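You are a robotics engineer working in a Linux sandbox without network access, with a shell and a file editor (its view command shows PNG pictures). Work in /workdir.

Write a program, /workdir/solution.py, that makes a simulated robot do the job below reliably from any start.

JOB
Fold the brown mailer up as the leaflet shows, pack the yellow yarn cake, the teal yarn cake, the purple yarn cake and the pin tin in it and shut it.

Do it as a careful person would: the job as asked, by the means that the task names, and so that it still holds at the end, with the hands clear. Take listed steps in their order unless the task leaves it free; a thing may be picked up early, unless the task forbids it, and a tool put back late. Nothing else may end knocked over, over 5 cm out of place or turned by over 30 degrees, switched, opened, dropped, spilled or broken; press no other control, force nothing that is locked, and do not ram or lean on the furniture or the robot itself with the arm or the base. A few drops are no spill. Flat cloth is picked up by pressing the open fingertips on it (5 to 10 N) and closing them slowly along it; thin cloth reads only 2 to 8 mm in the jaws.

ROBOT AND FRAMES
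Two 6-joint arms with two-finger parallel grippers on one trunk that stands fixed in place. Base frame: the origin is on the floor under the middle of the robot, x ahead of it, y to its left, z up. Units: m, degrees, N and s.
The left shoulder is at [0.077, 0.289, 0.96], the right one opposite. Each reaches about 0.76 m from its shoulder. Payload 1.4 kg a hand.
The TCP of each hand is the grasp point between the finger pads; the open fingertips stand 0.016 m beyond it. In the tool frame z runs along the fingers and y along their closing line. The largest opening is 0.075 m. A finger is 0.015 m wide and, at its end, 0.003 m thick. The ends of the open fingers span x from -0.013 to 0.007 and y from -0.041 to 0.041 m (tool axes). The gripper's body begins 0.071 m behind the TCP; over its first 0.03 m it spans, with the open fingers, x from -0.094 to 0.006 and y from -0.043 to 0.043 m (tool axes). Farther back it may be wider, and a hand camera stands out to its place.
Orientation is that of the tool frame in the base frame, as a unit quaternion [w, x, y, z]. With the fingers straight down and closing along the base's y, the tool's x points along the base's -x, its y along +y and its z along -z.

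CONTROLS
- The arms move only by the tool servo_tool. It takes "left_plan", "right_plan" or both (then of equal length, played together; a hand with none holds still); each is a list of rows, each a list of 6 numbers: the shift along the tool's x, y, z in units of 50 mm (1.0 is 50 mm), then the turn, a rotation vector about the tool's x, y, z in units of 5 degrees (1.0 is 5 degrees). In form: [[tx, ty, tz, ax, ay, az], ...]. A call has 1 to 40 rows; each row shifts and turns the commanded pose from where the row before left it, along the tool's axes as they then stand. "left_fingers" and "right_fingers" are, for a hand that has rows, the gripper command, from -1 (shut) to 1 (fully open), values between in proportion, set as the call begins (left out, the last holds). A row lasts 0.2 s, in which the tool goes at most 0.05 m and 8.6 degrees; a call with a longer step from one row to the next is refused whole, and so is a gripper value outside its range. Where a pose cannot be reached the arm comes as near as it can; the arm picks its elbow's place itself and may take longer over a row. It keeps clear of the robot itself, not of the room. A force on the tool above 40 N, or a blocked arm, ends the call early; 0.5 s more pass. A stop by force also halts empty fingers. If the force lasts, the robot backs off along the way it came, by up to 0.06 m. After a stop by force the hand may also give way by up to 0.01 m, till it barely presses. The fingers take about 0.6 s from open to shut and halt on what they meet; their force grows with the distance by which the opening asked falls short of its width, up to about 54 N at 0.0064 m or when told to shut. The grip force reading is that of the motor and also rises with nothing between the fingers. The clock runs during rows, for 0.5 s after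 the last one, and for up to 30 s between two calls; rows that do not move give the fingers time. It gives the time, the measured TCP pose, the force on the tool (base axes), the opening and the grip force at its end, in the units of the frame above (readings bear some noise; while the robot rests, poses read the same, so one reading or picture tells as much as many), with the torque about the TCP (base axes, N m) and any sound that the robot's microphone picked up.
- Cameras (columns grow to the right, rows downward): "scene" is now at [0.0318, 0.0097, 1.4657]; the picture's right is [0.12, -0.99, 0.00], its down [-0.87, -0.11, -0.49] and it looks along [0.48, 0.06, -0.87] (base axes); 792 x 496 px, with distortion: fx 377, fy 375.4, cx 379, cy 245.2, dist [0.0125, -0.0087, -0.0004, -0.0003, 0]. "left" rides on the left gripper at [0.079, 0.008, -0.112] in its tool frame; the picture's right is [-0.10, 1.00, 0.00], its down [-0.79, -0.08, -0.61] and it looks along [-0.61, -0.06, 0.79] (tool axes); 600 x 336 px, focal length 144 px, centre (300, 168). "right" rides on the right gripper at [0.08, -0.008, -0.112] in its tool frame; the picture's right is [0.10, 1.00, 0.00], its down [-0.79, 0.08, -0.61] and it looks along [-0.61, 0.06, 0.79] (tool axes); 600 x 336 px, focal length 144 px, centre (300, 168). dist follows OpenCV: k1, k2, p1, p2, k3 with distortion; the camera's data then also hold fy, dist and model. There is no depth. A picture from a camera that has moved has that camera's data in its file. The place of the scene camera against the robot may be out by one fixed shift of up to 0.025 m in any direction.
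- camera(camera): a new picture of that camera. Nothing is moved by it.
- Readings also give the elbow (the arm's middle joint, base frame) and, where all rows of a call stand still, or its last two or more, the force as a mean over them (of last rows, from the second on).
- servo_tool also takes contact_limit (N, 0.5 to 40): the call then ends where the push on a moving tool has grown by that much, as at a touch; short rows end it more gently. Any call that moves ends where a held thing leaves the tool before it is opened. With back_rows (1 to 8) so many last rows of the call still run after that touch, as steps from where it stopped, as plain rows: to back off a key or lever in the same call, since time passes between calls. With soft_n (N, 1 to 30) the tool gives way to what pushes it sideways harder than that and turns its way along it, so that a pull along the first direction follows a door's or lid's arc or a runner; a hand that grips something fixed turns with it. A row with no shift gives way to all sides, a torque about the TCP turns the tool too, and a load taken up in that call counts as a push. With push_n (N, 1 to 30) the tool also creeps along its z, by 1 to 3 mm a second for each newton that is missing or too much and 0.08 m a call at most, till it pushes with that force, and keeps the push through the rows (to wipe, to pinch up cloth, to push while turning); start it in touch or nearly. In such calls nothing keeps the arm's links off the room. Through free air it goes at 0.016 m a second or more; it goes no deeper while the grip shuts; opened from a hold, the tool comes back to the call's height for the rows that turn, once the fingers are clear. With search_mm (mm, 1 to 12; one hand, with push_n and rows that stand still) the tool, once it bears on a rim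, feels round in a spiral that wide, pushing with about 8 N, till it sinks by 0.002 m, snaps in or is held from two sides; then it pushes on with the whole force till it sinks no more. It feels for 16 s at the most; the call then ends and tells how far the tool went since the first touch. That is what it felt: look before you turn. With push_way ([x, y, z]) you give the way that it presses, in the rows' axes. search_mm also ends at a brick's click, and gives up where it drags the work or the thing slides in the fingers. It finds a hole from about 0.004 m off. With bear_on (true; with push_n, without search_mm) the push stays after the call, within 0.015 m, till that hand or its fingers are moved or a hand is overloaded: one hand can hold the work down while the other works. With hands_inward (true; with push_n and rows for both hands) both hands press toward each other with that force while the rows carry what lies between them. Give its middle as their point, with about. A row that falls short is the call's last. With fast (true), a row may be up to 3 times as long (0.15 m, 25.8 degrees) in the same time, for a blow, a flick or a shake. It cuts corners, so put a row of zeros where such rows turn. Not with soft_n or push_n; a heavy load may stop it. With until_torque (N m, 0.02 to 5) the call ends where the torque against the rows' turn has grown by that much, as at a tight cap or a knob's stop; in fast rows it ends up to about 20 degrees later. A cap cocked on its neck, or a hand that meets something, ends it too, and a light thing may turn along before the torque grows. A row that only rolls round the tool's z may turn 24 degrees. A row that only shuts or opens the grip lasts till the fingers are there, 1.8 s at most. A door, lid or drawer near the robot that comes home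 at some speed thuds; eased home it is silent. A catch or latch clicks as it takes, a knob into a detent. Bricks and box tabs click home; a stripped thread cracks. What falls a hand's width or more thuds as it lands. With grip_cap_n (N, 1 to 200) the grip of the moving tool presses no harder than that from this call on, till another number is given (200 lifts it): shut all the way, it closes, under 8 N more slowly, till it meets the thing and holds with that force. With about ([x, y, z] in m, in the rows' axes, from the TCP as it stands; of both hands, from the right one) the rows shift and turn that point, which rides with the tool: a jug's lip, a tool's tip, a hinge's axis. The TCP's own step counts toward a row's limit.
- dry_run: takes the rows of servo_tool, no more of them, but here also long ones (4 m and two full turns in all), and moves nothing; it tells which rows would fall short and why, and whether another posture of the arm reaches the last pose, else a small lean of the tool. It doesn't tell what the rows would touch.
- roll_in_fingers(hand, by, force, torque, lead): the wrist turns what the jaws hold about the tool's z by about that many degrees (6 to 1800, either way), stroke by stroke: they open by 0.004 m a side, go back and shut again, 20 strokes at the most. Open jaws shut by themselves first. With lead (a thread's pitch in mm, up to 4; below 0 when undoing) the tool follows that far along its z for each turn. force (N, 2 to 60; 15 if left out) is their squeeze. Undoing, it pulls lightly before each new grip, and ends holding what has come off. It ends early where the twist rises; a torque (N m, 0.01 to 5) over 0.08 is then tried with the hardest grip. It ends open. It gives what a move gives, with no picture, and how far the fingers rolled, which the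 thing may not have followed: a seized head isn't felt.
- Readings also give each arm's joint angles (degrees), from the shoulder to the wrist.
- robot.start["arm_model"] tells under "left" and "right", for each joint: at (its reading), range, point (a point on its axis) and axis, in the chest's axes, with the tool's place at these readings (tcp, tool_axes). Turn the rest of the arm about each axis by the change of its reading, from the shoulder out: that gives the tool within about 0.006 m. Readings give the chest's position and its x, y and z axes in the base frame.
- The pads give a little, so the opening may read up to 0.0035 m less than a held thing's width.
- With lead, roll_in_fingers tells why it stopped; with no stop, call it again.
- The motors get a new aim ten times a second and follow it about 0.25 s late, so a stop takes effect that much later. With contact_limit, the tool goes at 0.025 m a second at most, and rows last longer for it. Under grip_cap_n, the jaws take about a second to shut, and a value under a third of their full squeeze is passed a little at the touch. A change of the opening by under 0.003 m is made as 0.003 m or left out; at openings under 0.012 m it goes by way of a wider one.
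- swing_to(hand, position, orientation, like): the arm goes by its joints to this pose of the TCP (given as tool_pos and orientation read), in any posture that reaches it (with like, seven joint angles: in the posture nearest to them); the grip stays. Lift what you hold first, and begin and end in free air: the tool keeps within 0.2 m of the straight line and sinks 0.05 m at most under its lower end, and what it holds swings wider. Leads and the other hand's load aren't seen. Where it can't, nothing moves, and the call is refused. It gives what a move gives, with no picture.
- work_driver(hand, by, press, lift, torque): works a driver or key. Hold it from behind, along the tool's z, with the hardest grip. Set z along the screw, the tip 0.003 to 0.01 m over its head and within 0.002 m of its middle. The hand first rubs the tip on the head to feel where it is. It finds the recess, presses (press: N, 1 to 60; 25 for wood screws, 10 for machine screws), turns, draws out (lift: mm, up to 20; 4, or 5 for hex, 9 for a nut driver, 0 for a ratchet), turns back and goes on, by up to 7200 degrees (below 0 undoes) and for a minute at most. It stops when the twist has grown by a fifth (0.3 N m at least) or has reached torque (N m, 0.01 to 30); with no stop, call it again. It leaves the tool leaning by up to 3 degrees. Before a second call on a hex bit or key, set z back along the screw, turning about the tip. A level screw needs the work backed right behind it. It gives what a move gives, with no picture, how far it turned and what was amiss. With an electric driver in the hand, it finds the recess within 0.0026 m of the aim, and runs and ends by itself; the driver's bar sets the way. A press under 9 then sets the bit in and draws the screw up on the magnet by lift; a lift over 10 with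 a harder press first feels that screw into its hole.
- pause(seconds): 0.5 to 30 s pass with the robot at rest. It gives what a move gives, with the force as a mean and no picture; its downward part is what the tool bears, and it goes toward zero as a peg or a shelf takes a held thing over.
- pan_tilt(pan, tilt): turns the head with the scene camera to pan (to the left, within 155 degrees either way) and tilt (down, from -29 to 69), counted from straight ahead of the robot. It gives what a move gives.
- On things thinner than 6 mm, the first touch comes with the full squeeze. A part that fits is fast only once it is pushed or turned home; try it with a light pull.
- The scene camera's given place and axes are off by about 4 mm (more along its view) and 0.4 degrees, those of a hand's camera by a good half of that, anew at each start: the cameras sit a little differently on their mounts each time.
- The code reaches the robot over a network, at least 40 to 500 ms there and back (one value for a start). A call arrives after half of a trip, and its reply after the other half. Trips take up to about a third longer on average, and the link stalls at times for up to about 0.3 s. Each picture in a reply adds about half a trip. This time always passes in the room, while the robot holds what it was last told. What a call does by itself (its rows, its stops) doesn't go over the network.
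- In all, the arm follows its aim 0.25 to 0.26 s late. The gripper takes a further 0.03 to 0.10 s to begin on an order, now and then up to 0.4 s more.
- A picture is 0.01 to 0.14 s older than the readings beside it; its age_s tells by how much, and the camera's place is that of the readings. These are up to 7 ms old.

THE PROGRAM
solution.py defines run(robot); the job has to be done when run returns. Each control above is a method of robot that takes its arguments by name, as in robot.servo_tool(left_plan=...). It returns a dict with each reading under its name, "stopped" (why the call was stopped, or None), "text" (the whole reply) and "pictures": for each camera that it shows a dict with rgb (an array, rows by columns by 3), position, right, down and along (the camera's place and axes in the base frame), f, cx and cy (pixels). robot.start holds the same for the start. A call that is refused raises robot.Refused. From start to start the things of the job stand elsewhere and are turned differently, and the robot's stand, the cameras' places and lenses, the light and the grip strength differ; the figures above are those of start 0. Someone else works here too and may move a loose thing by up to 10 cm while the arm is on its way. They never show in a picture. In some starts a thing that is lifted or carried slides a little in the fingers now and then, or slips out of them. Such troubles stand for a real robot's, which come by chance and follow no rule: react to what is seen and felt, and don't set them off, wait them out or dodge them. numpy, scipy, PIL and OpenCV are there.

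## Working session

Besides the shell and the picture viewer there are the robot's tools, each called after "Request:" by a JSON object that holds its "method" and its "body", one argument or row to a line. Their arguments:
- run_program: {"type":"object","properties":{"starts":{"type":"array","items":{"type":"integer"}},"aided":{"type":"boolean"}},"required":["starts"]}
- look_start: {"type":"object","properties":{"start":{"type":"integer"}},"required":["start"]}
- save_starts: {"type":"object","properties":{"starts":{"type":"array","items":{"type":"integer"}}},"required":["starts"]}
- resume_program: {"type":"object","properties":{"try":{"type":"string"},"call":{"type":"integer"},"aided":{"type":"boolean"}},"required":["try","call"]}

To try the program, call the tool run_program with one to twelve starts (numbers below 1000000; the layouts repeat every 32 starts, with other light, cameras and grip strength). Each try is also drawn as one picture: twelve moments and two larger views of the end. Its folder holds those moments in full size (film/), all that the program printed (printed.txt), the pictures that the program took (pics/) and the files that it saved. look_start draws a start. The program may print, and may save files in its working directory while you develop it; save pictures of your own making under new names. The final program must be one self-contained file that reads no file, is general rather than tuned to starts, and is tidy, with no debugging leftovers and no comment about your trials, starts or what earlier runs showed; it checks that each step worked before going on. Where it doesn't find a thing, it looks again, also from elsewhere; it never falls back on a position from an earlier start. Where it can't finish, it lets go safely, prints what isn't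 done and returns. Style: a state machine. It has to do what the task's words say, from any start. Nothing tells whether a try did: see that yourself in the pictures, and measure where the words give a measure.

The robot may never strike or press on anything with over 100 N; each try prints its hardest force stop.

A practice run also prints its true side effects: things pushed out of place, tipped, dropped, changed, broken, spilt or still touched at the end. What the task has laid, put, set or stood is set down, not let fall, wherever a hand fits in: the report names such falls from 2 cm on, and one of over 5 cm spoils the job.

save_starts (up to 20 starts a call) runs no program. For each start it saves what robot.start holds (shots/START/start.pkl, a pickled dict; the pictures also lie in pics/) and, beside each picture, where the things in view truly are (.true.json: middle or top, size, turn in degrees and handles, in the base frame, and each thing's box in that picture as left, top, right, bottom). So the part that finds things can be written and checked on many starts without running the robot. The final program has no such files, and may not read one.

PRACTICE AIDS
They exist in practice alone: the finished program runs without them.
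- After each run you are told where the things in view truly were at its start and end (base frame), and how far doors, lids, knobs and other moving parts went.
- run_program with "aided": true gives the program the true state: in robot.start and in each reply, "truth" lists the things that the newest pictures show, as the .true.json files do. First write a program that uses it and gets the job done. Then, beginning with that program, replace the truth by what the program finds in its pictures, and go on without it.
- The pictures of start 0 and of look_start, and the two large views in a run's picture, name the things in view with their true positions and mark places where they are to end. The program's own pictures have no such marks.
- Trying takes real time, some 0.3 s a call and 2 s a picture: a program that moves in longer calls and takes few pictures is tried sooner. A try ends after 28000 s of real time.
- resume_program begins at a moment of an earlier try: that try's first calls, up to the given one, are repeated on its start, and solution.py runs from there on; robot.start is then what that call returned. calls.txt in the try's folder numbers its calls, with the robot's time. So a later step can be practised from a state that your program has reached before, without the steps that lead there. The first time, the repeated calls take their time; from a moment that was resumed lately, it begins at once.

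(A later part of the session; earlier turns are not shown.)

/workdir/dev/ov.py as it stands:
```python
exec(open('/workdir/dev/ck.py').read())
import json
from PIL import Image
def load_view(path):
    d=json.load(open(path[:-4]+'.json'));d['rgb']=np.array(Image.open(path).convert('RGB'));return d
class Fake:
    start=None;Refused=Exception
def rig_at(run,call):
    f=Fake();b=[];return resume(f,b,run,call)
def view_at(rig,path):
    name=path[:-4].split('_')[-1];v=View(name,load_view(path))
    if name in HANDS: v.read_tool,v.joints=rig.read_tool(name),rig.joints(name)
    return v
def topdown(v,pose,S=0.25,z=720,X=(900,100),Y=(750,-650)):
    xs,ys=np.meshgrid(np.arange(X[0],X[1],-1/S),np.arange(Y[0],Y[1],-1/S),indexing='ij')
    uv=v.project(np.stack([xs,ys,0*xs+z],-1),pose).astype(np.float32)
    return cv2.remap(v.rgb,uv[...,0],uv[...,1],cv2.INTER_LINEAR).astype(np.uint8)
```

```bash
cd /workdir && cat src/f_fold.py
```

```text
# ---------------------------------------------------------------- folding the tray

STOP = 140  # a crease that is held here for some seconds springs back to about square
STIFF = {"front": 3.1, "back": 3.1, "lid": 2.8, "tuck": 2.6, "ear": 0.8, "wing": 1.1}  # N mm for a degree


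def spring(stiffness, angle, rest=0):
    """The torque (N mm) with which a crease resists at this angle: it yields beyond some ten degrees."""
    return stiffness * max(0, min(angle - rest, 0.42 * angle + 6))


def bend(angles, name, angle, x, y, axes, rest=0, extra=0, opening=0, finger=None):
    """The aim at which a fingertip, on the outside of a panel at (x, y), holds its crease at this angle."""
    frame, shift = panel_frames({**angles, name: angle})[name]
    _, point, axis, _ = PANELS[name]
    radius = np.linalg.norm(np.cross(vec(x, y, CARD / 2) - point, axis))
    force = spring(STIFF[name.split()[-1]], angle, rest) / radius + extra
    return *touching(frame @ vec(x, y, 0) + shift, -frame[:, 2], axes, opening, finger), force * frame[:, 2]


def check_crease(rig, name, least, *guesses):
    """Look how far a crease stays folded; it has to be at least so far."""
    angle = look(rig, *({name: guess} for guess in guesses))[name]
    if angle < least:
        raise Failure(f"the {name} stands at {angle:.0f} degrees only")


def look_held(rig, held):
    """Find the mailer while a hand holds these creases at these angles; they spring back afterwards."""
    shape = dict(rig.shape)
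    look(rig, held, spread=2)
    rig.shape = shape


def pry(rig, hand, crease, length, axes, tilt):
    """Raise a flap a little: one finger pins the card just behind its crease, the other levers its edge up."""
    outward, wide, press = sided(hand, 0, 1, 0), length + 10, 18
    level, corner = -132 / length, UP * (CARD / 2 + 6.5 * abs(axes[2, 0]))
    closing = axes[:, 1] * np.sign(axes[:, 1] @ outward)

    def aim(height, angle, down=0, share=0):
        lever = rx(SIDE[hand] * angle)
        arm = lever @ (corner - 1.2 * outward + closing * length / 2)
        force = -down * (UP + outward * bool(share) * np.interp(angle, (0, 30), (0.15, 0)))
        return crease + UP * (CARD / 2 + height) + arm, lever @ axes, np.r_[force, np.cross(arm, down * UP) * share]

    work(rig, hand, aim(35, level), wide, step=30, grip_cap_n=200)
    work(rig, hand, aim(6, level), step=8)
    rig.settle([hand], 1, 3)
    work(rig, hand, aim(0, level), step=3, hold=1)
    work(rig, hand, [aim(0, level, 7), aim(0, level, press, 0.4)], least=2)
    work(rig, hand, aim(0, level, press, 0.4), length - 2.2, hold=3, steady=True)
    work(rig, hand, aim(0, level + 2, press, 1), least=3, hold=0, steady=True)
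    work(rig, hand, [aim(0, 12, press, 1), aim(0, tilt, press, 1)], step=8, hold=12, steady=True)
    work(rig, hand, aim(3, tilt), wide, least=4)
    lift_off(rig, hand)


def pry_flap(rig, hand, flap):
    """Lift a flap's edge off the table, so that a finger gets under it later."""
    name, lean = f"{hand} {flap}", np.interp(SIDE[hand] * rig.belief["box"][1], (-100, -30), (20, 0))
    crease, length, lean, tilt = {"wing": ((179, 87.2), 43.8, 38, 32), "inner": ((0, 158.1), 50.4, lean, 42)}[flap]
    pry(rig, hand, sided(hand, *crease, 0), length, stance(hand, lean), tilt)
    rig.move({hand: rig.goal[hand]})
    view = rig.view(hand)
    park(rig, hand)
    guesses = [{name: angle} for angle in (tilt / 2.2, 0, 50)]
    look(rig, *guesses)
    look_closely(rig, view, *guesses)
    if rig.shape[name] < tilt / 4:
        raise Failure(f"the {name} stands at {rig.shape[name]:.0f} degrees only")


SCOOP = stance("right", 62, 75, -15)


def scoop_lid(rig):
    """Run the right hand's lower finger along the table, under the lifted wing and on under the lid."""
    def under(x, y, z):
        return touching(vec(x, y, z), UP, SCOOP, 72, -UP)

    work(rig, "right", under(150, -165, 40), 72, step=30)
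    work(rig, "right", under(150, -143, 0.5), step=10)
    work(rig, "right", [under(150, -110, 0.5), (*under(148, -64, 4), vec(0, 1.5, 0))], step=6)


def lift_front(rig):
    """Pin the front wall flat and tilt all the rest of the blank up by its lid, which bends the crease between them."""
    def tilted(angle, y=-64):
        hinge = PANELS["front"][1]
        point = hinge + ry(-angle) @ (on_panel({"back": angle / 3, "lid": angle / 10}, "lid", 146, y, 0) - hinge)
        normal = ry(-1.43 * angle) @ UP
        return *touching(point, -normal, ry(-min(0.7 * angle, 40)) @ SCOOP, 72, -UP), 0.6 * normal

    hold_down(rig, "left", -78, 40, stance("left", 25, 75, 90))
    scoop_lid(rig)
    work(rig, "right", [tilted(angle) for angle in (10, 25, 40, 55)], step=10, hold=15)
    work(rig, "right", [tilted(angle)[:2] for angle in (40, 25, 8)] + [tilted(4, -165)[:2]], step=12)
    lift_off(rig, "right")
    lift_off(rig, "left")
    park(rig, *HANDS)
    check_crease(rig, "front", 15, 25, 0)


def raise_back(rig):
    """Scoop the lid up by its wing, which raises the back wall, and then crease that wall from behind."""
    hand = "right"

    def lifted(angle, radius, y=64):
        return bend({}, "back", angle, 54 + radius, -y, ry(-min(0.5 * angle, 40)) @ SCOOP, opening=72, finger=-UP)

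    def pushed(angle, radius=46, y=68, toward=90, extra=0):
        return bend({}, "back", angle, 54 + radius, -y, stance(hand, 52, toward, toward - 90), 50, extra)

    rest = rig.belief.angles()["back"]
    hold_down(rig, "left", -25, 30, stance("left", 42, 0, 90))
    if rest < 30:
        scoop_lid(rig)
        rising = (10, 92), (25, 85), (40, 78), (57, 70), (75, 65), (90, 62), (105, 62)
        follow(rig, hand, [lifted(*stage) for stage in rising])
        rig.reading = rig.robot.pause(seconds=1.5)
        work(rig, hand, [lifted(75, 65), lifted(50, 70)[:2], lifted(35, 80)[:2], lifted(35, 80, 150)[:2]], step=12)
    else:
        work(rig, hand, above(pushed(6, 95, 190, 80), 50), 0, step=30)
    work(rig, hand, pushed(6, 95, 160, 80), 0, step=12)
    work(rig, hand, [pushed(6, 95, toward=80), pushed(30, 65), pushed(55, 52)] +
         [pushed(angle) for angle in (75, 90, 105, 120, STOP)], step=10)
    work(rig, hand, pushed(STOP, extra=3), least=3, hold=30)
    work(rig, hand, [pushed(120), pushed(100)[:2], pushed(65)[:2], pushed(55, 60, 170)[:2]], step=12)
    lift_off(rig, hand)
    lift_off(rig, "left")
    park(rig, *HANDS)
    check_crease(rig, "back", 62, 75, 50, 25, 0)


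def raise_front(rig):
    """Get one of the open fingers behind the front wall's lifted edge and press the wall over to its stop."""
    hand, opening, slant, rest = "right", 50, 14, rig.belief.angles()["front"]

    def pushed(angle, extra=0):
        axes = ry(-slant) @ stance(hand, 45, 90, 90)
        corner = on_panel({"front": angle}, "front", -106.5, -38, 0) - ry(max(angle - 90, -slant)) @ UP * 11
        force = (spring(STIFF["front"], angle, rest) / 45 + extra) * ry(angle) @ UP
        return corner - 6.5 * axes[:, 0] + ry(-slant)[:, 0] * opening / 2, axes, force

    place, axes, _ = pushed(max(rest - 8, 15))
    outside = place - vec(12, 0, 0), axes
    work(rig, hand, above(outside, 50), opening, step=30)
    hold_down(rig, "left", 10, 25, stance("left", 45, 90, 90))
    work(rig, hand, outside, step=10)
    follow(rig, hand, [pushed(angle) for angle in np.linspace(max(rest - 8, 15), STOP, 10)])
    work(rig, hand, pushed(STOP, extra=8.5), least=3, hold=50)
    work(rig, hand, [pushed(120), pushed(100)[:2], pushed(66)[:2]], step=12)
    lift_off(rig, hand)
    lift_off(rig, "left")
    park(rig, *HANDS)
    check_crease(rig, "front", 62, 80, 50, 25)
    rig.shape["front"] = 76  # seen edge-on from the head, it shows no more than that it has passed the check


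def hold_front(rig, hand):
    """Pinch the front wall and press it on the table: that holds the mailer and keeps the wall upright."""
    grip = front_grip(hand, rig.belief.angles()["front"])
    pinch(rig, hand, above(grip, 55), grip, 28, 20)
    work(rig, hand, (*front_grip(hand, 87), -8 * UP), least=3)
    look_held(rig, {"front": 87})


EAR_STANCES = {"front": (vec(38, 55, 90), vec(48, 100, 90)), "back": (vec(22, 62, -83), vec(31, 60, -74))}
EAR_APPROACHES = {"front": [(-10, 36, 38)], "back": [(12, 40, 40), (12, 32, 6), (8, 8, 2)]}
EAR_PATH = ((-26, 18), (0, 18), (30, 18), (60, 18), (90, 18), (112, 18), (STOP, 17), (115, 16), (95, 16), (62, 16))


def push_flap(rig, hand, approach, aims, seconds, closely=False):
    """Fold a small flap over with the shut fingertips and hold it there for some seconds.

    The approach counts from the first aim; the last three aims let the flap spring back.
    """
    way = [(aims[0][0] + sided(hand, *offset), aims[0][1]) for offset in approach]
    work(rig, hand, way[0], 0, step=25, hold=1)
    work(rig, hand, way[1:] + aims[:1], step=12, hold=0)
    for stretch in aims[1:-3] if closely else [aims[1:-3]]:
        work(rig, hand, stretch, step=8, hold=0)
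        if closely:
            rig.settle([hand], 3, 3)
    rig.reading = rig.robot.pause(seconds=seconds)
    work(rig, hand, aims[-3:], step=8)
    lift_off(rig, hand)


def fold_ears(rig, hand):
    """Fold both ears of one side in while the other hand holds the front wall."""
    hold_front(rig, OTHER[hand])
    for wall, way in (("back", 1), ("front", -1)):
        first, last = EAR_STANCES[wall]
        aims = [bend(rig.belief.angles(), f"{hand} {wall} ear", angle, way * (54 + height),
                     SIDE[hand] * np.interp(angle, (100, STOP), (129, 133)),
                     stance(hand, *first + (last - first) * np.clip(angle / 90, 0, 1)),
                     rest=0 if i < 7 else 80, extra=wall == "front" and angle == STOP)
                for i, (angle, height) in enumerate(EAR_PATH)]
        push_flap(rig, hand, EAR_APPROACHES[wall], aims, 5)
    park(rig, hand)
    let_go(rig, OTHER[hand])
    rig.shape.update({"back": min(rig.shape["back"], 72), hand + " front ear": 90})
    check_crease(rig, hand + " back ear", 60, 82, 40, 0)


def side_creases(hand, *angles):
    """The angles of a side's three creases: of the outer wall, of the narrow rim and of the inner wall."""
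    return {f"{hand} {name}": angle for name, angle in zip(("outer", "rim", "inner"), angles)}


def side_aim(hand, angles, radius, tilt, lean, opening, finger, force=0):
    """The aim at which the inner (-1) or outer (1) fingertip holds a side at these angles, bearing on its inner wall."""
    frame, shift = panel_frames(side_creases(hand, *angles))[hand + " inner"]
    axes = rx(-SIDE[hand] * tilt) @ stance(hand, lean)
    place = frame @ sided(hand, 0, 158.1 + radius, 0) + shift
    push = force * frame @ sided(hand, 0, 0.2 * (finger < 0), 1)
    return *touching(place, -frame[:, 2], axes, opening, sided(hand, 0, finger, 0)), push


def raise_side(rig, hand, most):
    """Scoop a side up until its outer wall stands; it sinks back about half way."""
    def under(y, z):
        return touching(sided(hand, 0, y, z), UP, rx(-SIDE[hand] * 62) @ stance(hand, 18), 60, -UP)

    rising = ((10, 0, 22), 18), ((25, 2, 26), 18), ((45, 6, 30), 20), ((68, 11, 35), 24), ((most, 17, 39), 28)
    sinking = (68, 11, 35), (50, 7, 31), (30, 3, 27)
    hold_front(rig, OTHER[hand])
    work(rig, hand, under(228, 40), 60, step=30)
    work(rig, hand, under(222, 1.5), step=10)
    work(rig, hand, under(190, 1.5), step=6)
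    work(rig, hand, [side_aim(hand, angles, 30, 62, lean, 60, 1, 0.8) for angles, lean in rising], step=8, hold=20)
    work(rig, hand, [side_aim(hand, angles, 30, 62, 28, 60, 1) for angles in sinking], step=10)
    lift_off(rig, hand)
    park(rig, hand)
    let_go(rig, OTHER[hand])
    rig.shape[hand + " inner"] = 20
    check_crease(rig, hand + " outer", 32, 47, 20, 0)


def ear_grip(hand, back, ear=90):
    """The pose in which the fingers pinch a folded back ear."""
    name = hand + " back ear"
    frame, shift = panel_frames({"back": back, name: ear})[name]
    square = panel_frames({"back": 90, name: 90})[name][0]
    return frame @ sided(hand, 84, 123, CARD / 2) + shift, frame @ square.T @ stance(hand, 48)


def hold_back_ear(rig, hand):
    """Pinch a back ear, which lets the hand hold the mailer down and draw the back wall upright."""
    angles = rig.belief.angles()
    grip = ear_grip(hand, angles["back"], angles[hand + " back ear"])
    pinch(rig, hand, above(grip, 60), grip, 30, 20)
    work(rig, hand, (*ear_grip(hand, 78), -7 * UP), least=3)
    look_held(rig, {"back": 78, hand + " back ear": 90})


def hold_side(rig, hand):
    """Pinch a finished side wall and press it on the table."""
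    grip = sided(hand, -7, 94.8, 41), stance(hand, 57)
    pinch(rig, hand, (grip[0] + vec(-8, 0, 80), grip[1]), grip, 30, 15, 10)
    work(rig, hand, (*grip, -7 * UP), least=3)
    look(rig)


# The ways of rolling a side over: the angles of its three creases, the fingertip's distance from the rim, the
# hand's tilt, its opening, the finger that bears and its push.
FIRST_ROLL = [((25, 0, 24), 24, 50, 40, -1, 0), ((40, 0, 24), 22, 50, 40, -1, 1), ((57, 0, 24), 20, 48, 40, -1, 1.5),
              ((75, 0, 24), 18, 46, 40, -1, 2), ((89, 0, 24), 17, 44, 40, -1, 3), ((90, 20, 26), 16, 40, 40, -1, 6),
              ((90, 45, 28), 16, 32, 40, -1, 6), ((90, 65, 30), 16, 24, 40, -1, 6), ((90, 85, 32), 16, 15, 34, -1, 6),
              ((90, 88, 50), 19, 8, 27, -1, 5), ((90, 82, 75), 22, 3, 19, -1, 3)]
SECOND_ROLL = [((15, 0, 0), -16, 45, 40, 1, 0), ((45, 0, 0), -16, 45, 40, 1, 1), ((70, 0, 0), -14, 40, 34, 1, 2),
               ((90, 0, 0), -8, 30, 28, 1, 3), ((90, 55, 60), 9, 18, 22, -1, 6), ((90, 85, 60), 9, 10, 19, -1, 13),
               ((90, 82, 75), 22, 3, 19, -1, 3)]
TWISTS = (10, 60), (17, 72), (24, 80), (32, 84)  # the pinch's turn, and the force of the couple that turns it


def roll_over(rig, hand, first):
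    """Push a side's outer wall upright and roll its inner wall over the ears.

    The fingertip bears close to the rim, so that the rim's crease gives before the inner wall's does.
    """
    stages = FIRST_ROLL if rig.shape.get(hand + " rim", 0) + rig.shape[hand + " inner"] < 60 else SECOND_ROLL
    aims = [side_aim(hand, angles, radius, tilt, 40, *rest) for angles, radius, tilt, *rest in stages]
    work(rig, hand, above(aims[0], 60), 40, step=30, grip_cap_n=200)
    work(rig, hand, aims[0], step=15)
    for aim, (angles, _, _, opening, *_) in zip(aims[1:], stages[1:]):
        work(rig, hand, aim, opening, step=8, least=3 if angles[1] else 1, hold=2 * bool(angles[1]))
        if first and 50 < angles[1] < 70:
            work(rig, OTHER[hand], (*ear_grip(OTHER[hand], 87), -7 * UP), least=3)


def twist_aim(hand, reach, twist, down=0, couple=0):
    """The aim of a pinch that reaches so far down the doubled side wall and is turned inwards by this angle.

    The outer pad bears on the wall's top while the inner fingertip drags the inner wall down.
    """
    sine, cosine, thick = np.sin(twist * RAD), np.cos(twist * RAD), 9.8
    axes = rx(SIDE[hand] * twist) @ stance(hand, 38)
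    depth = (reach + thick * sine) / cosine
    opening = thick * cosine + depth * sine
    place = sided(hand, 0, 99.7 - thick, 57.6 - depth) + sided(hand, 0, cosine, sine) * opening / 2
    return place, axes, vec(0, 0, -down, SIDE[hand] * couple * min(reach, 28), 0, 0)


def roll_side(rig, hand, first):
    """Roll an inner wall over, pinch the doubled wall and twist it till the tabs click into the floor.

    If they do not, a deeper grip follows; once they have, one more grip drives them all the way in.
    """
    (hold_back_ear if first else hold_side)(rig, OTHER[hand])
    if rig.shape[hand + " outer"] < 78:
        roll_over(rig, hand, first)
    else:
        work(rig, hand, [above(twist_aim(hand, 22, 0), 60), twist_aim(hand, 22, 0)], 24, step=20, grip_cap_n=200)
    for grip in range(3):
        seated = grip > 0 and rig.clicks > 0
        reach = 35 if grip and not seated else 22
        if grip:
            work(rig, hand, twist_aim(hand, reach, 0, 2), 20, least=4)
        work(rig, hand, twist_aim(hand, reach, 0, 5, 10), 0, hold=8, grip_cap_n=200)
        if not grip:
            let_go(rig, OTHER[hand])
        work(rig, hand, [twist_aim(hand, reach, twist, 13, couple) for twist, couple in TWISTS], least=3, hold=15)
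        work(rig, hand, twist_aim(hand, reach, 26, 6, 27), 0, least=4, hold=3, grip_cap_n=15)
        work(rig, hand, twist_aim(hand, reach, 20, 1), 30, least=3, hold=1)
        if seated or grip and not rig.clicks:
            break
    work(rig, hand, twist_aim(hand, 22, 0), 34, least=3, hold=1, grip_cap_n=200)
    lift_off(rig, hand)
    park(rig, hand)
    square = {"front", "back", *(f"{hand} {name}" for name in ("front ear", "back ear", "outer", "rim", "inner"))}
    sprung = side_creases(hand, 52, 40, 68), side_creases(hand, 48, 0, 24)
    angles = look(rig, dict.fromkeys(square - rig.locked, 90), *sprung, spread=6)
    if not rig.clicks or angles[hand + " outer"] < 78:
        raise Failure(f"the tabs of the {hand} wall did not click into the floor")
    rig.locked, rig.clicks = rig.locked | square, 0
```

```bash
cd /workdir && cat src/c_motion.py src/d_hands.py src/d_looks.py src/g_pack.py
```

```text
# ---------------------------------------------------------------- moving the arms

FRICTION = vec(0.42, 0.22, 0.3, 0.72, 0.7, 0.77)       # how far each joint rests behind its command when idle
GEAR_LOSS = 0.15                                       # and how much farther for each degree of strain
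WEIGHT = vec(0, 36, 26, 4.3, 4.3, 0)                   # what each joint carries (N)
SAG = vec(0, 0.014, 0.055, 0.05, 0.14, 0)              # the share of it that the motors do not make up for
MOST_STRAIN, MOST_LAG = 15.0, 102.0                    # an arm that lags much more counts as blocked
BACKLASH = vec(0.2, 0.06, 0.02, 0.07, 0.1, 0.06)       # how far each link rests behind its motor
STIFFNESS = vec(80, 80, 80, 10, 10, 10) * 1000 * RAD   # N mm for a degree


def matrix_of(quaternion):
    return Rotation.from_quat(np.roll(quaternion, -1)).as_matrix()


def wrench(push=()):
    return np.r_[push, np.zeros(6)][:6]


def plan(hand, commands):
    """The servo's rows that lead from each set of joint angles to the next."""
    poses = [chain(hand, joints)[:2] for joints in commands]
    return [np.r_[a[1].T @ (b[0] - a[0]) / 50, rotvec(a[1].T @ b[1]) / 5].tolist() for a, b in zip(poses, poses[1:])]


def friction(hand, joints, strain):
    """For each joint, the dead band about its command and the sag under the arm's weight (degrees)."""
    _, frame, places, ways = chain(hand, joints)
    levers = jacobian(places[5] + 50 * frame[:, 2], places, ways)[2] / RAD
    levers[1] = 0.6 * levers[1] + 0.4 * jacobian((places[2] + places[3]) / 2, places, ways)[2, 1] / RAD
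    carried = WEIGHT * levers / STIFFNESS
    return FRICTION + GEAR_LOSS * np.abs(carried + strain), SAG * carried


class Rig:
    """The robot, driven in true coordinates: it makes up for the arms' errors and their joints' friction."""

    def __init__(self, robot):
        self.robot = robot
        self.belief = Belief()
        self.reading = robot.start
        self.clicks = 0
        self.site = None
        self.head = None
        self.seen = None
        self.shape = {}
        self.locked = set()
        self.carried = None
        self.command = {hand: self.read_joints(hand) for hand in HANDS}
        self.exact = dict.fromkeys(HANDS, False)
        self.way = {hand: np.zeros(6) for hand in HANDS}
        self.strain = {hand: np.zeros(6) for hand in HANDS}
        self.goal = {hand: None for hand in HANDS}
        self.push = {hand: np.zeros(6) for hand in HANDS}

    def read_tool(self, hand):
        return np.array(self.reading[hand + "_tool_pos"]) * 1000, matrix_of(self.reading[hand + "_orientation"])

    def read_joints(self, hand):
        """The joint readings, sharpened with the finer reading of the tool's place."""
        joints = np.delete(np.array(self.reading[hand + "_joint angles"], float), 2)
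        at, _, places, ways = chain(hand, joints)
        slope = jacobian(at, places, ways)[:3]
        return joints + slope.T @ np.linalg.solve(slope @ slope.T + 8 * np.eye(3), self.read_tool(hand)[0] - at)

    def joints(self, hand):
        return self.read_joints(hand) - BACKLASH * self.way[hand]

    def tip(self, hand):
        """The true pose of the point midway between the fingers' ends."""
        place, axes = chain(hand, self.joints(hand), self.belief[hand])[:2]
        return place + axes @ TIP, axes

    def width(self, hand):
        return self.reading[hand + "_width"] * 1000

    def solve(self, hand, pose, seed=None):
        return solve_arm(hand, pose, seed, self.belief[hand])

    def view(self, name):
        view = View(name, self.robot.camera(camera=name)["pictures"][name])
        if name in HANDS:
            view.read_tool, view.joints = self.read_tool(name), self.joints(name)
        return view

    def permits(self, hand, first, last):
        """Whether the robot's own check lets the hand go to the first pose and on to the last."""
        first, last = (self.solve(hand, pose)[0] for pose in (first, last))
        rows = plan(hand, [*np.linspace(self.command[hand], first, 5), (first + last) / 2, last])
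        return "fall short" not in self.robot.dry_run(**{hand + "_plan": rows})["text"]

    def fill(self, commands):
        """The commands with further rows put in wherever a step would be too long."""
        rows = {hand: [self.command[hand]] for hand in commands}
        for targets in zip(*commands.values()):
            steps = [(chain(hand, rows[hand][-1]), chain(hand, target)) for hand, target in zip(commands, targets)]
            parts = int(np.ceil(max(max(np.linalg.norm(b[0] - a[0]) / 42, np.linalg.norm(rotvec(a[1].T @ b[1])) / 7.6, 1)
                                    for a, b in steps)))
            for hand, target in zip(commands, targets):
                rows[hand] += list(np.linspace(rows[hand][-1], target, parts + 1)[1:])
        return rows

    def send(self, commands, openings=None, **options):
        """Play rows of commanded joint angles, as many for each hand.

        A stop sets both arms' commands back to where the arms are.  Unless a thing is being carried, the
        stop that reports a thing leaving the fingers is only card giving way, and the rows go on.
        """
        options.update({hand + "_fingers": float(np.clip(width / 37.5 - 1, -1, 1))
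                        for hand, width in (openings or {}).items()})
        for _ in range(12):
            rows = self.fill(commands)
            plans = {hand + "_plan": plan(hand, rows[hand][:41]) for hand in rows}
            self.reading = self.robot.servo_tool(**plans, **options)
            self.clicks += self.reading["text"].count("click")
            stop, played = self.reading["stopped"], min(map(len, plans.values()))
            holding = {hand: self.command[hand] for hand in HANDS if stop and hand not in rows and self.push[hand].any()}
            self.command.update({hand: rows[hand][played] for hand in rows})
            for hand in HANDS if stop else rows if "out of reach" in self.reading["text"] else ():
                self.command[hand], self.exact[hand] = self.read_joints(hand), False
            if stop and (self.carried or "left the tool" not in stop):
                raise Failure(stop)
            if stop:
                played = int(re.search(r"row (\d+)|$", stop)[1] or played) - 1
            commands = {hand: rows[hand][played + 1:] for hand in rows}
            count = len(next(iter(commands.values())))
            if not count:
                return
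            commands.update({hand: [command] * count for hand, command in holding.items()})
        raise Failure("the arms were stopped again and again")

    def swing(self, hand, pose):
        """Go by the joints to a pose in free air, after which the arm's command is known exactly."""
        joints = solve_arm(hand, pose)[0]
        self.reading = self.robot.swing_to(hand=hand, position=((pose[0] - pose[1] @ TIP) / 1000).tolist(),
                                           orientation=np.roll(Rotation.from_matrix(pose[1]).as_quat(), 1).tolist())
        self.command[hand], self.exact[hand] = joints, True
        self.way[hand] = np.clip((joints - self.read_joints(hand)) / FRICTION, -1, 1)
        self.goal[hand], self.push[hand], self.strain[hand] = None, np.zeros(6), np.zeros(6)

    def lead(self, hand, aims, steady):
        """Commands under which the joints, for all their friction, follow the aims and push as asked.

        To keep a hard push steady they go on from the last goal, past which that push bends the joints.
        """
        now, way, before, rows = self.joints(hand), self.way[hand], self.strain[hand], []
        if steady:
            now = self.solve(hand, self.goal[hand], now)[0]
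        for *pose, push in aims:
            joints, miss = self.solve(hand, pose, now)
            if miss > 7:
                raise Failure(f"the {hand} hand cannot reach {np.round(pose[0])}")
            _, _, places, ways = chain(hand, joints)
            slope = jacobian(pose[0], places, ways)
            strain = slope.T @ (push / vec(RAD, RAD, RAD, 1, 1, 1)) / STIFFNESS
            strain /= max(1, np.abs(strain).max() / MOST_STRAIN)
            way = np.clip(way + (joints - now + strain - before) / 0.2, -1, 1)
            band, sag = friction(hand, joints, strain)
            ahead = (BACKLASH + band) * way + sag + strain
            rows.append(joints + ahead / max(1, np.linalg.norm(slope[:3] @ ahead) / MOST_LAG))
            now, before = joints, strain
        self.way[hand], self.strain[hand] = way, before
        return rows

    def move(self, paths, openings=None, step=12.0, hold=2, least=1, steady=False, **options):
        """Take the fingertips through aims (as many for each hand), at most step mm to a row.

        An aim is a place, tool axes and, if the hand is to push there, a force or a wrench.
        """
        aims = {}
        for hand, path in paths.items():
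            aims[hand] = [(*(self.goal[hand] or self.tip(hand)), self.push[hand])]
            aims[hand] += [(*aim[:2], wrench(*aim[2:])) for aim in (path if isinstance(path, list) else [path])]
        rows = {hand: [] for hand in aims}
        for pairs in zip(*(zip(path, path[1:]) for path in aims.values())):
            parts = int(np.ceil(max(max(np.linalg.norm(b[0] - a[0]) / step, least,
                                        np.linalg.norm(rotvec(a[1].T @ b[1])) / min(7, step / 2.5)) for a, b in pairs)))
            for hand, (a, b) in zip(aims, pairs):
                rows[hand] += [(*blend(a, b, k), a[2] + (b[2] - a[2]) * k) for k in np.arange(1, parts + 1) / parts]
        commands = {hand: self.lead(hand, rows[hand], steady) for hand in aims}
        for hand in aims:
            commands[hand] += commands[hand][-1:] * hold
            self.goal[hand], self.push[hand] = rows[hand][-1][:2], rows[hand][-1][2]
        self.send(commands, openings, **options)

    def miss(self, hand):
        """From the fingertips to their goal."""
        return self.goal[hand][0] - self.tip(hand)[0]

    def settle(self, hands, tolerance=1.0, tries=4):
        """Nudge the joints until the fingertips are on their goals."""
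        for _ in range(tries):
            commands = {}
            for hand in hands:
                place, axes = self.tip(hand)
                miss = np.r_[self.goal[hand][0] - place, rotvec(self.goal[hand][1] @ axes.T)]
                if np.linalg.norm(miss[:3]) < tolerance:
                    continue
                slope = jacobian(place, *chain(hand, self.joints(hand))[2:]) * vec(1, 1, 1, .3, .3, .3)[:, None]
                miss[3:] *= 0.3
                step = np.linalg.solve(slope.T @ slope + 0.02 * np.eye(6), slope.T @ miss)
                way = np.clip(self.way[hand] + step / 0.1, -1, 1)
                band = friction(hand, self.joints(hand), self.strain[hand])[0]
                command = self.command[hand] + step + (band + BACKLASH) * (way - self.way[hand]) * 0.9
                commands[hand], self.way[hand] = [command] * 2, way
            if not commands:
                return
            self.send(commands)


# ---------------------------------------------------------------- ways of using the hands

def stance(hand, lean=0, toward=0, heading=0):
    """Tool axes in the box frame.

    The hand leans towards the robot (toward = 0) or its own side (90).  The fingers close from left
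    to right (heading = 0) or from front to back (90, their broad side turned to the other hand).
    """
    mirror = np.diag([1.0, -SIDE[hand], 1.0])
    return mirror @ rz(toward) @ ry(-lean) @ rz(heading - toward) @ mirror @ DOWN


def sided(hand, x, y, z):
    """A point or direction, its y counted towards the hand's own side."""
    return vec(x, SIDE[hand] * y, z)


def above(pose, height):
    return pose[0] + UP * height, pose[1]


def touching(point, normal, axes, opening=0, finger=None):
    """The pose in which a fingertip just touches a surface at this point.

    Of open fingers it is the one that lies in the direction given as finger.
    """
    x, y, _ = axes.T @ normal
    if finger is None:
        return point + normal * (6.5 * abs(x) + 3 * abs(y)), axes
    closing = axes[:, 1] * np.sign(axes[:, 1] @ finger)
    return point + normal * (6.5 * abs(x) + 1.5 * abs(y)) - closing * (opening / 2 + 1.5), axes


def placed(rig, aims):
    """Aims in the box frame, turned into the base frame."""
    origin, frame = rig.belief.box()
    return [(origin + frame @ place, frame @ axes, (wrench(*push).reshape(2, 3) @ frame.T).ravel())
            for place, axes, *push in (aims if isinstance(aims, list) else [aims])]


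def work(rig, hand, aims, opening=None, **options):
    """Move one hand through aims given in the box frame."""
    rig.move({hand: placed(rig, aims)}, None if opening is None else {hand: opening}, **options)


def follow(rig, hand, aims):
    """As work, but aim by aim, pushing the harder the farther the fingers fall behind."""
    extra = np.zeros(3)
    for place, axes, push in placed(rig, aims):
        rig.move({hand: (place, axes, push + wrench(extra))}, step=6, least=2, hold=0)
        extra = np.clip(extra + 0.1 * rig.miss(hand), -3, 3)


def reaches(rig, hand, poses):
    """Whether the hand gets to all these poses without stretching or folding its arm to the utmost."""
    return all(miss < 1 and 42 < joints[2] < 165 for joints, miss in (rig.solve(hand, pose) for pose in poses))


def parking(hand):
    return sided(hand, 270, 400, 950), DOWN


def park(rig, *hands):
    """Take the hands aside, out of the head camera's way."""
    rig.move({hand: parking(hand) for hand in hands}, step=40, hold=0)
    for hand in hands:
        if not rig.exact[hand]:
            rig.swing(hand, parking(hand))


def lift_off(rig, hand, distance=70):
    """Take the push off and draw the fingers back the way they point, unless that leads to the robot's body."""
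    place, axes = rig.goal[hand]
    away = 1.2 * UP if axes[0, 2] > 0.8 else unit(UP - axes[:, 2])
    rig.move({hand: [(place, axes), (place + UP * 8, axes), (place + away * distance, axes)]}, step=15, least=2, hold=0)


def let_go(rig, hand, opening=30):
    """Take the push off, open the fingers, draw them back and park the hand."""
    rig.move({hand: rig.tip(hand)}, least=3, hold=1)
    rig.move({hand: rig.goal[hand]}, {hand: opening}, hold=3, grip_cap_n=200)
    lift_off(rig, hand)
    park(rig, hand)


def hold_down(rig, hand, x, y, axes):
    """Pin the card to the table with the shut fingertips."""
    pose = touching(sided(hand, x, y, CARD), UP, axes)
    work(rig, hand, above(pose, 25), 0, step=30)
    work(rig, hand, above(pose, 1), step=8, hold=1)
    work(rig, hand, (*pose, -18 * UP), least=4)


def pinch(rig, hand, approach, grip, opening, force, thickness=CARD):
    """Lower the open fingers astride a wall and shut them on it."""
    work(rig, hand, approach, opening, step=30)
    work(rig, hand, grip, step=10)
    rig.settle([hand], 1.2, 3)
    work(rig, hand, grip, 0, hold=7, grip_cap_n=force)
    if not thickness / 2 < rig.width(hand) < thickness + 5:
        raise Failure(f"the {hand} hand did not get hold of the card")


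# ---------------------------------------------------------------- looking

GAZES = [((20, 110, 110), rz(-30)), ((70, 40, 60), ry(-25) @ rz(-70)), ((-20, 30, 55), rx(-30) @ rz(-90)),
         ((30, 140, 55), rx(-30)), ((60, 20, 55), rx(-25) @ ry(-20) @ rz(20)), ((-20, 60, 60), ry(15) @ rz(-20))]
HEAD_POSES = ((0, 62), (0, 50), (-22, 62), (22, 62))


def glances(rig):
    """Pictures of the head camera from one pose of the head after another; the first is its usual one."""
    for pan, tilt in HEAD_POSES:
        if rig.head != (pan, tilt):
            rig.reading, rig.head = rig.robot.pan_tilt(pan=pan, tilt=tilt), (pan, tilt)
        yield rig.view("scene")


def overviews(rig):
    """Pictures of the hands' cameras from above their own halves of the table."""
    for x, hand in itertools.product((330, 430), HANDS):
        rig.move({hand: (sided(hand, x, 270, 900), stance(hand, 15))}, step=30, hold=3)
        view = rig.view(hand)
        park(rig, hand)
        yield view


def look(rig, *guesses, spread=10):
    """Find the mailer anew, since it may have been moved.

    Each guess holds angles that creases may now have; where the outline leaves it open, the first one stands.
    """
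    guesses = guesses or ({},)
    for count, view in enumerate(glances(rig)):
        trials = []
        for guess in guesses:
            trials.append(rig.belief.copy())
            trials[-1].reset(WHERE["box"], rig.belief["box"], (3, 3, 1))
            trials[-1].expect({**dict.fromkeys(CREASES, 0), **rig.shape}, 3 if rig.shape else 0.01)
            trials[-1].expect(dict.fromkeys(rig.locked, 90), 0.1)
            trials[-1].expect(guess, spread)
        *place, yaw = rig.belief["box"]
        reach, turned = (300, 88) if count else (140, 32)
        match = match_mailer(view, trials[0], place, (reach, reach), yaw + np.arange(-turned, turned + 1, 4))
        if np.any(np.abs(match - rig.belief["box"]) > (9, 9, 5)):
            for trial in trials[:]:
                trials.append(trial.copy())
                trials[-1].reset(WHERE["box"], match, (8, 8, 3))
        shares = [trial.update(view, gauge=False) + 0.01 * (i == 0) for i, trial in enumerate(trials)]
        if max(shares) > 0.4:
            best = int(np.argmax(shares))
            rig.belief, rig.seen, angles = trials[best], view, trials[best].angles()
            rig.shape.update({name: angles[name] for name in guesses[best % len(guesses)]})
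            return angles
    raise Failure("the mailer is not to be seen")


def look_closely(rig, view, *guesses):
    """Measure the guessed creases in the picture of a hand's camera; tells whether it showed the mailer."""
    trials = [rig.belief.copy() for _ in guesses]
    for trial, guess in zip(trials, guesses):
        trial.reset(WHERE["box"], trial["box"], (3, 3, 1))
        trial.expect(guess, 8)
    shares = [trial.update(view, gauge=False) + 0.01 * (i == 0) for i, trial in enumerate(trials)]
    if max(shares) > 0.4:
        rig.shape.update({name: trials[np.argmax(shares)].angles()[name] for name in guesses[0]})
    return max(shares) > 0.4


def look_from_side(rig, *guesses):
    """As look, and then along the lid's creases with a hand's camera, since the head sees too little of them."""
    look(rig, *guesses)
    for hand in HANDS[::-1]:
        pose = placed(rig, (sided(hand, 80, 290, 70), stance(hand, 25, 40, 40)))[0][:2]
        if rig.site.headroom(pose) < 0 or not reaches(rig, hand, [pose]):
            continue
        rig.move({hand: pose}, step=30, hold=3)
        view = rig.view(hand)
        park(rig, hand)
        if look_closely(rig, view, *guesses):
            return rig.shape
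    raise Failure("the mailer is not to be seen from its side")


def survey(rig):
    """Find the flat blank wherever it lies, the table's edges and the leaflet."""
    park(rig, *HANDS)
    for view in glances(rig):
        belief = rig.belief.copy()
        belief.reset(WHERE["box"], HANDY, (100, 100, 30))
        belief.reset(WHERE["box"], match_mailer(view, belief, (420, -50), (240, 320), range(-180, 180, 4)), (20, 20, 4))
        if belief.update(view) > 0.4 and (leaflet := find_leaflet(view, belief)):
            rig.belief, rig.site = belief, Site(belief["table"][0], find_table(view, belief), leaflet)
            return
    raise Failure("the blank and the leaflet are not to be seen")


def gaze_poses(rig, hand):
    """Poses over the flat blank that bend the arm in many ways, within its reach and clear of the leaflet."""
    origin, frame = rig.belief.box()
    anchor, mirror = origin + frame @ vec(50, 0, 0) - vec(50, 0, 0), np.diag([1.0, SIDE[hand], 1.0])
    anchor[0] = np.clip(anchor[0], 330, 400)
    for _ in range(20):
        poses = [(anchor + mirror @ place, mirror @ axes @ mirror @ DOWN) for place, axes in GAZES]
        if min(rig.site.off_leaflet(place + HULL @ axes.T).min() for place, axes in poses) < 25:
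            anchor[0] -= 12
        elif reaches(rig, hand, poses):
            return poses
        else:
            anchor += sided(hand, -3, 15, 0)
    raise Failure(f"the {hand} hand has no room to look at the blank")


def calibrate(rig):
    """Look at the flat blank with all three cameras, which shows the arms' and the cameras' errors."""
    look(rig)
    belief = rig.belief.copy()
    belief.reset(WHERE["box"], belief["box"], (25, 25, 3))
    belief.update(rig.seen)
    for hand in HANDS:
        fitted = 0
        for pose in gaze_poses(rig, hand):
            rig.move({hand: pose}, {hand: 0}, step=30, hold=3)
            trial = belief.copy()
            if trial.update(rig.view(hand)) > 0.45:
                belief, fitted = trial, fitted + 1
        park(rig, hand)
        if fitted < 4:
            raise Failure(f"the {hand} hand's camera did not make out the blank")
    before, rig.belief = rig.belief, belief
    try:
        place = belief["box"]
        look(rig)
        if np.any(np.abs(rig.belief["box"] - place) > (4, 4, 1.5)):
            raise Failure("the blank was moved while the arms were gauged")
    except Failure:
        rig.belief = before
        raise
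    leaflet = find_leaflet(rig.seen, rig.belief)
    if leaflet is not None:
        rig.site = Site(rig.belief["table"][0], find_table(rig.seen, rig.belief), leaflet)


# ---------------------------------------------------------------- packing

SLOTS = [(20, 57), (-3, 19), (20, -19), (-3, -57)]  # a zigzag that leaves room for the wings and the tuck flap


def pack(rig):
    """Put the thing that stands farthest to the left, or lies astray in the tray, into the tray's next free place."""
    site, slot = rig.site, SLOTS[len(rig.site.packed)]
    locate(rig, *set(THINGS) - set(site.packed))
    name = max(site.things, key=lambda name: (in_tray(rig, site.things[name]), site.things[name][1]))
    if not best_grip(rig, nearer_hand(site.things[name]), name, site.things[name]):
        put_aside(rig, name, lambda points: apart(points, rig.belief["box"], ROOMS[LOCKED]))
    hand, astray = nearer_hand(site.things[name]), in_tray(rig, site.things[name])
    grip = take(rig, hand, name)
    goal, short = (tray_grip(rig, hand, name, (slot[0], slot[1] - gap)) for gap in (0, 5 * bool(site.packed)))
    entry = placed(rig, around(sided(hand, -25, 205, 0), name, stance(hand, LEAN, 90, 90)))[0][:2]
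    way = [above(grip, 40)] if astray else low_way(rig, entry) + [(entry[0] + UP * 72, goal[1])]
    haul(rig, way + [above(short, 64)], step=20)
    rig.settle([hand], 1.5, 2)
    haul(rig, above(short, 3), step=8, hold=0)
    set_down(rig, goal, 7)
    rig.move({hand: (rig.goal[hand][0] + sided(hand, -30, 40, 40), goal[1])}, step=20, hold=0)
    park(rig, hand)
    del site.things[name]
    look(rig)
    foot = find_thing(rig.seen, rig.belief, site, name, rig.belief["box"], (130, 160))
    if foot is not None and np.linalg.norm(np.ravel(seen_from(rig.belief["box"], [foot])) - slot) > 12:
        site.things[name] = foot
        raise Failure(f"the {name} did not come to stand in its place")
    site.packed.append(name)
```

```bash
cd /workdir && cat dev/t10.py | head -50; grep -v "every row" runs/148_start227/log.txt | grep -n -i "wing" | cut -c1-260 | head -60
```

```text
exec(open('/workdir/dev/ov.py').read())
run=sys.argv[1];a,b=int(sys.argv[2]),int(sys.argv[3])
S=pickle.load(open(f'runs/{run}/states.pkl','rb'))
for c in range(a,b+1):
    if c not in S: continue
    r=rig_at(run,c);o,F=r.belief.box()
    print(c,*[f"{h[0]}{F.T@(r.tip(h)[0]-o)} m{F.T@r.miss(h) if r.goal[h] else ''} F{F.T@r.push[h][:3]} ft{vec(*r.reading[h+'_ft_force'])} w{r.width(h):.1f} q{np.round(r.joints(h))}" for h in HANDS if r.tip(h)[0][2]<935])
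96:[530] t1070 >> fold the left wing
99:[563] t1134 >> fold the right wing
101:Could not fold the right wing: the right wing stands at 22 degrees only
105:[612] t1227 >> fold the right wing
107:Could not fold the right wing: the right wing stands at 22 degrees only
111:[665] t1325 >> fold the right wing
113:Could not fold the right wing: the right wing stands at 19 degrees only
115:[700] t1390 >> fold the right wing
```

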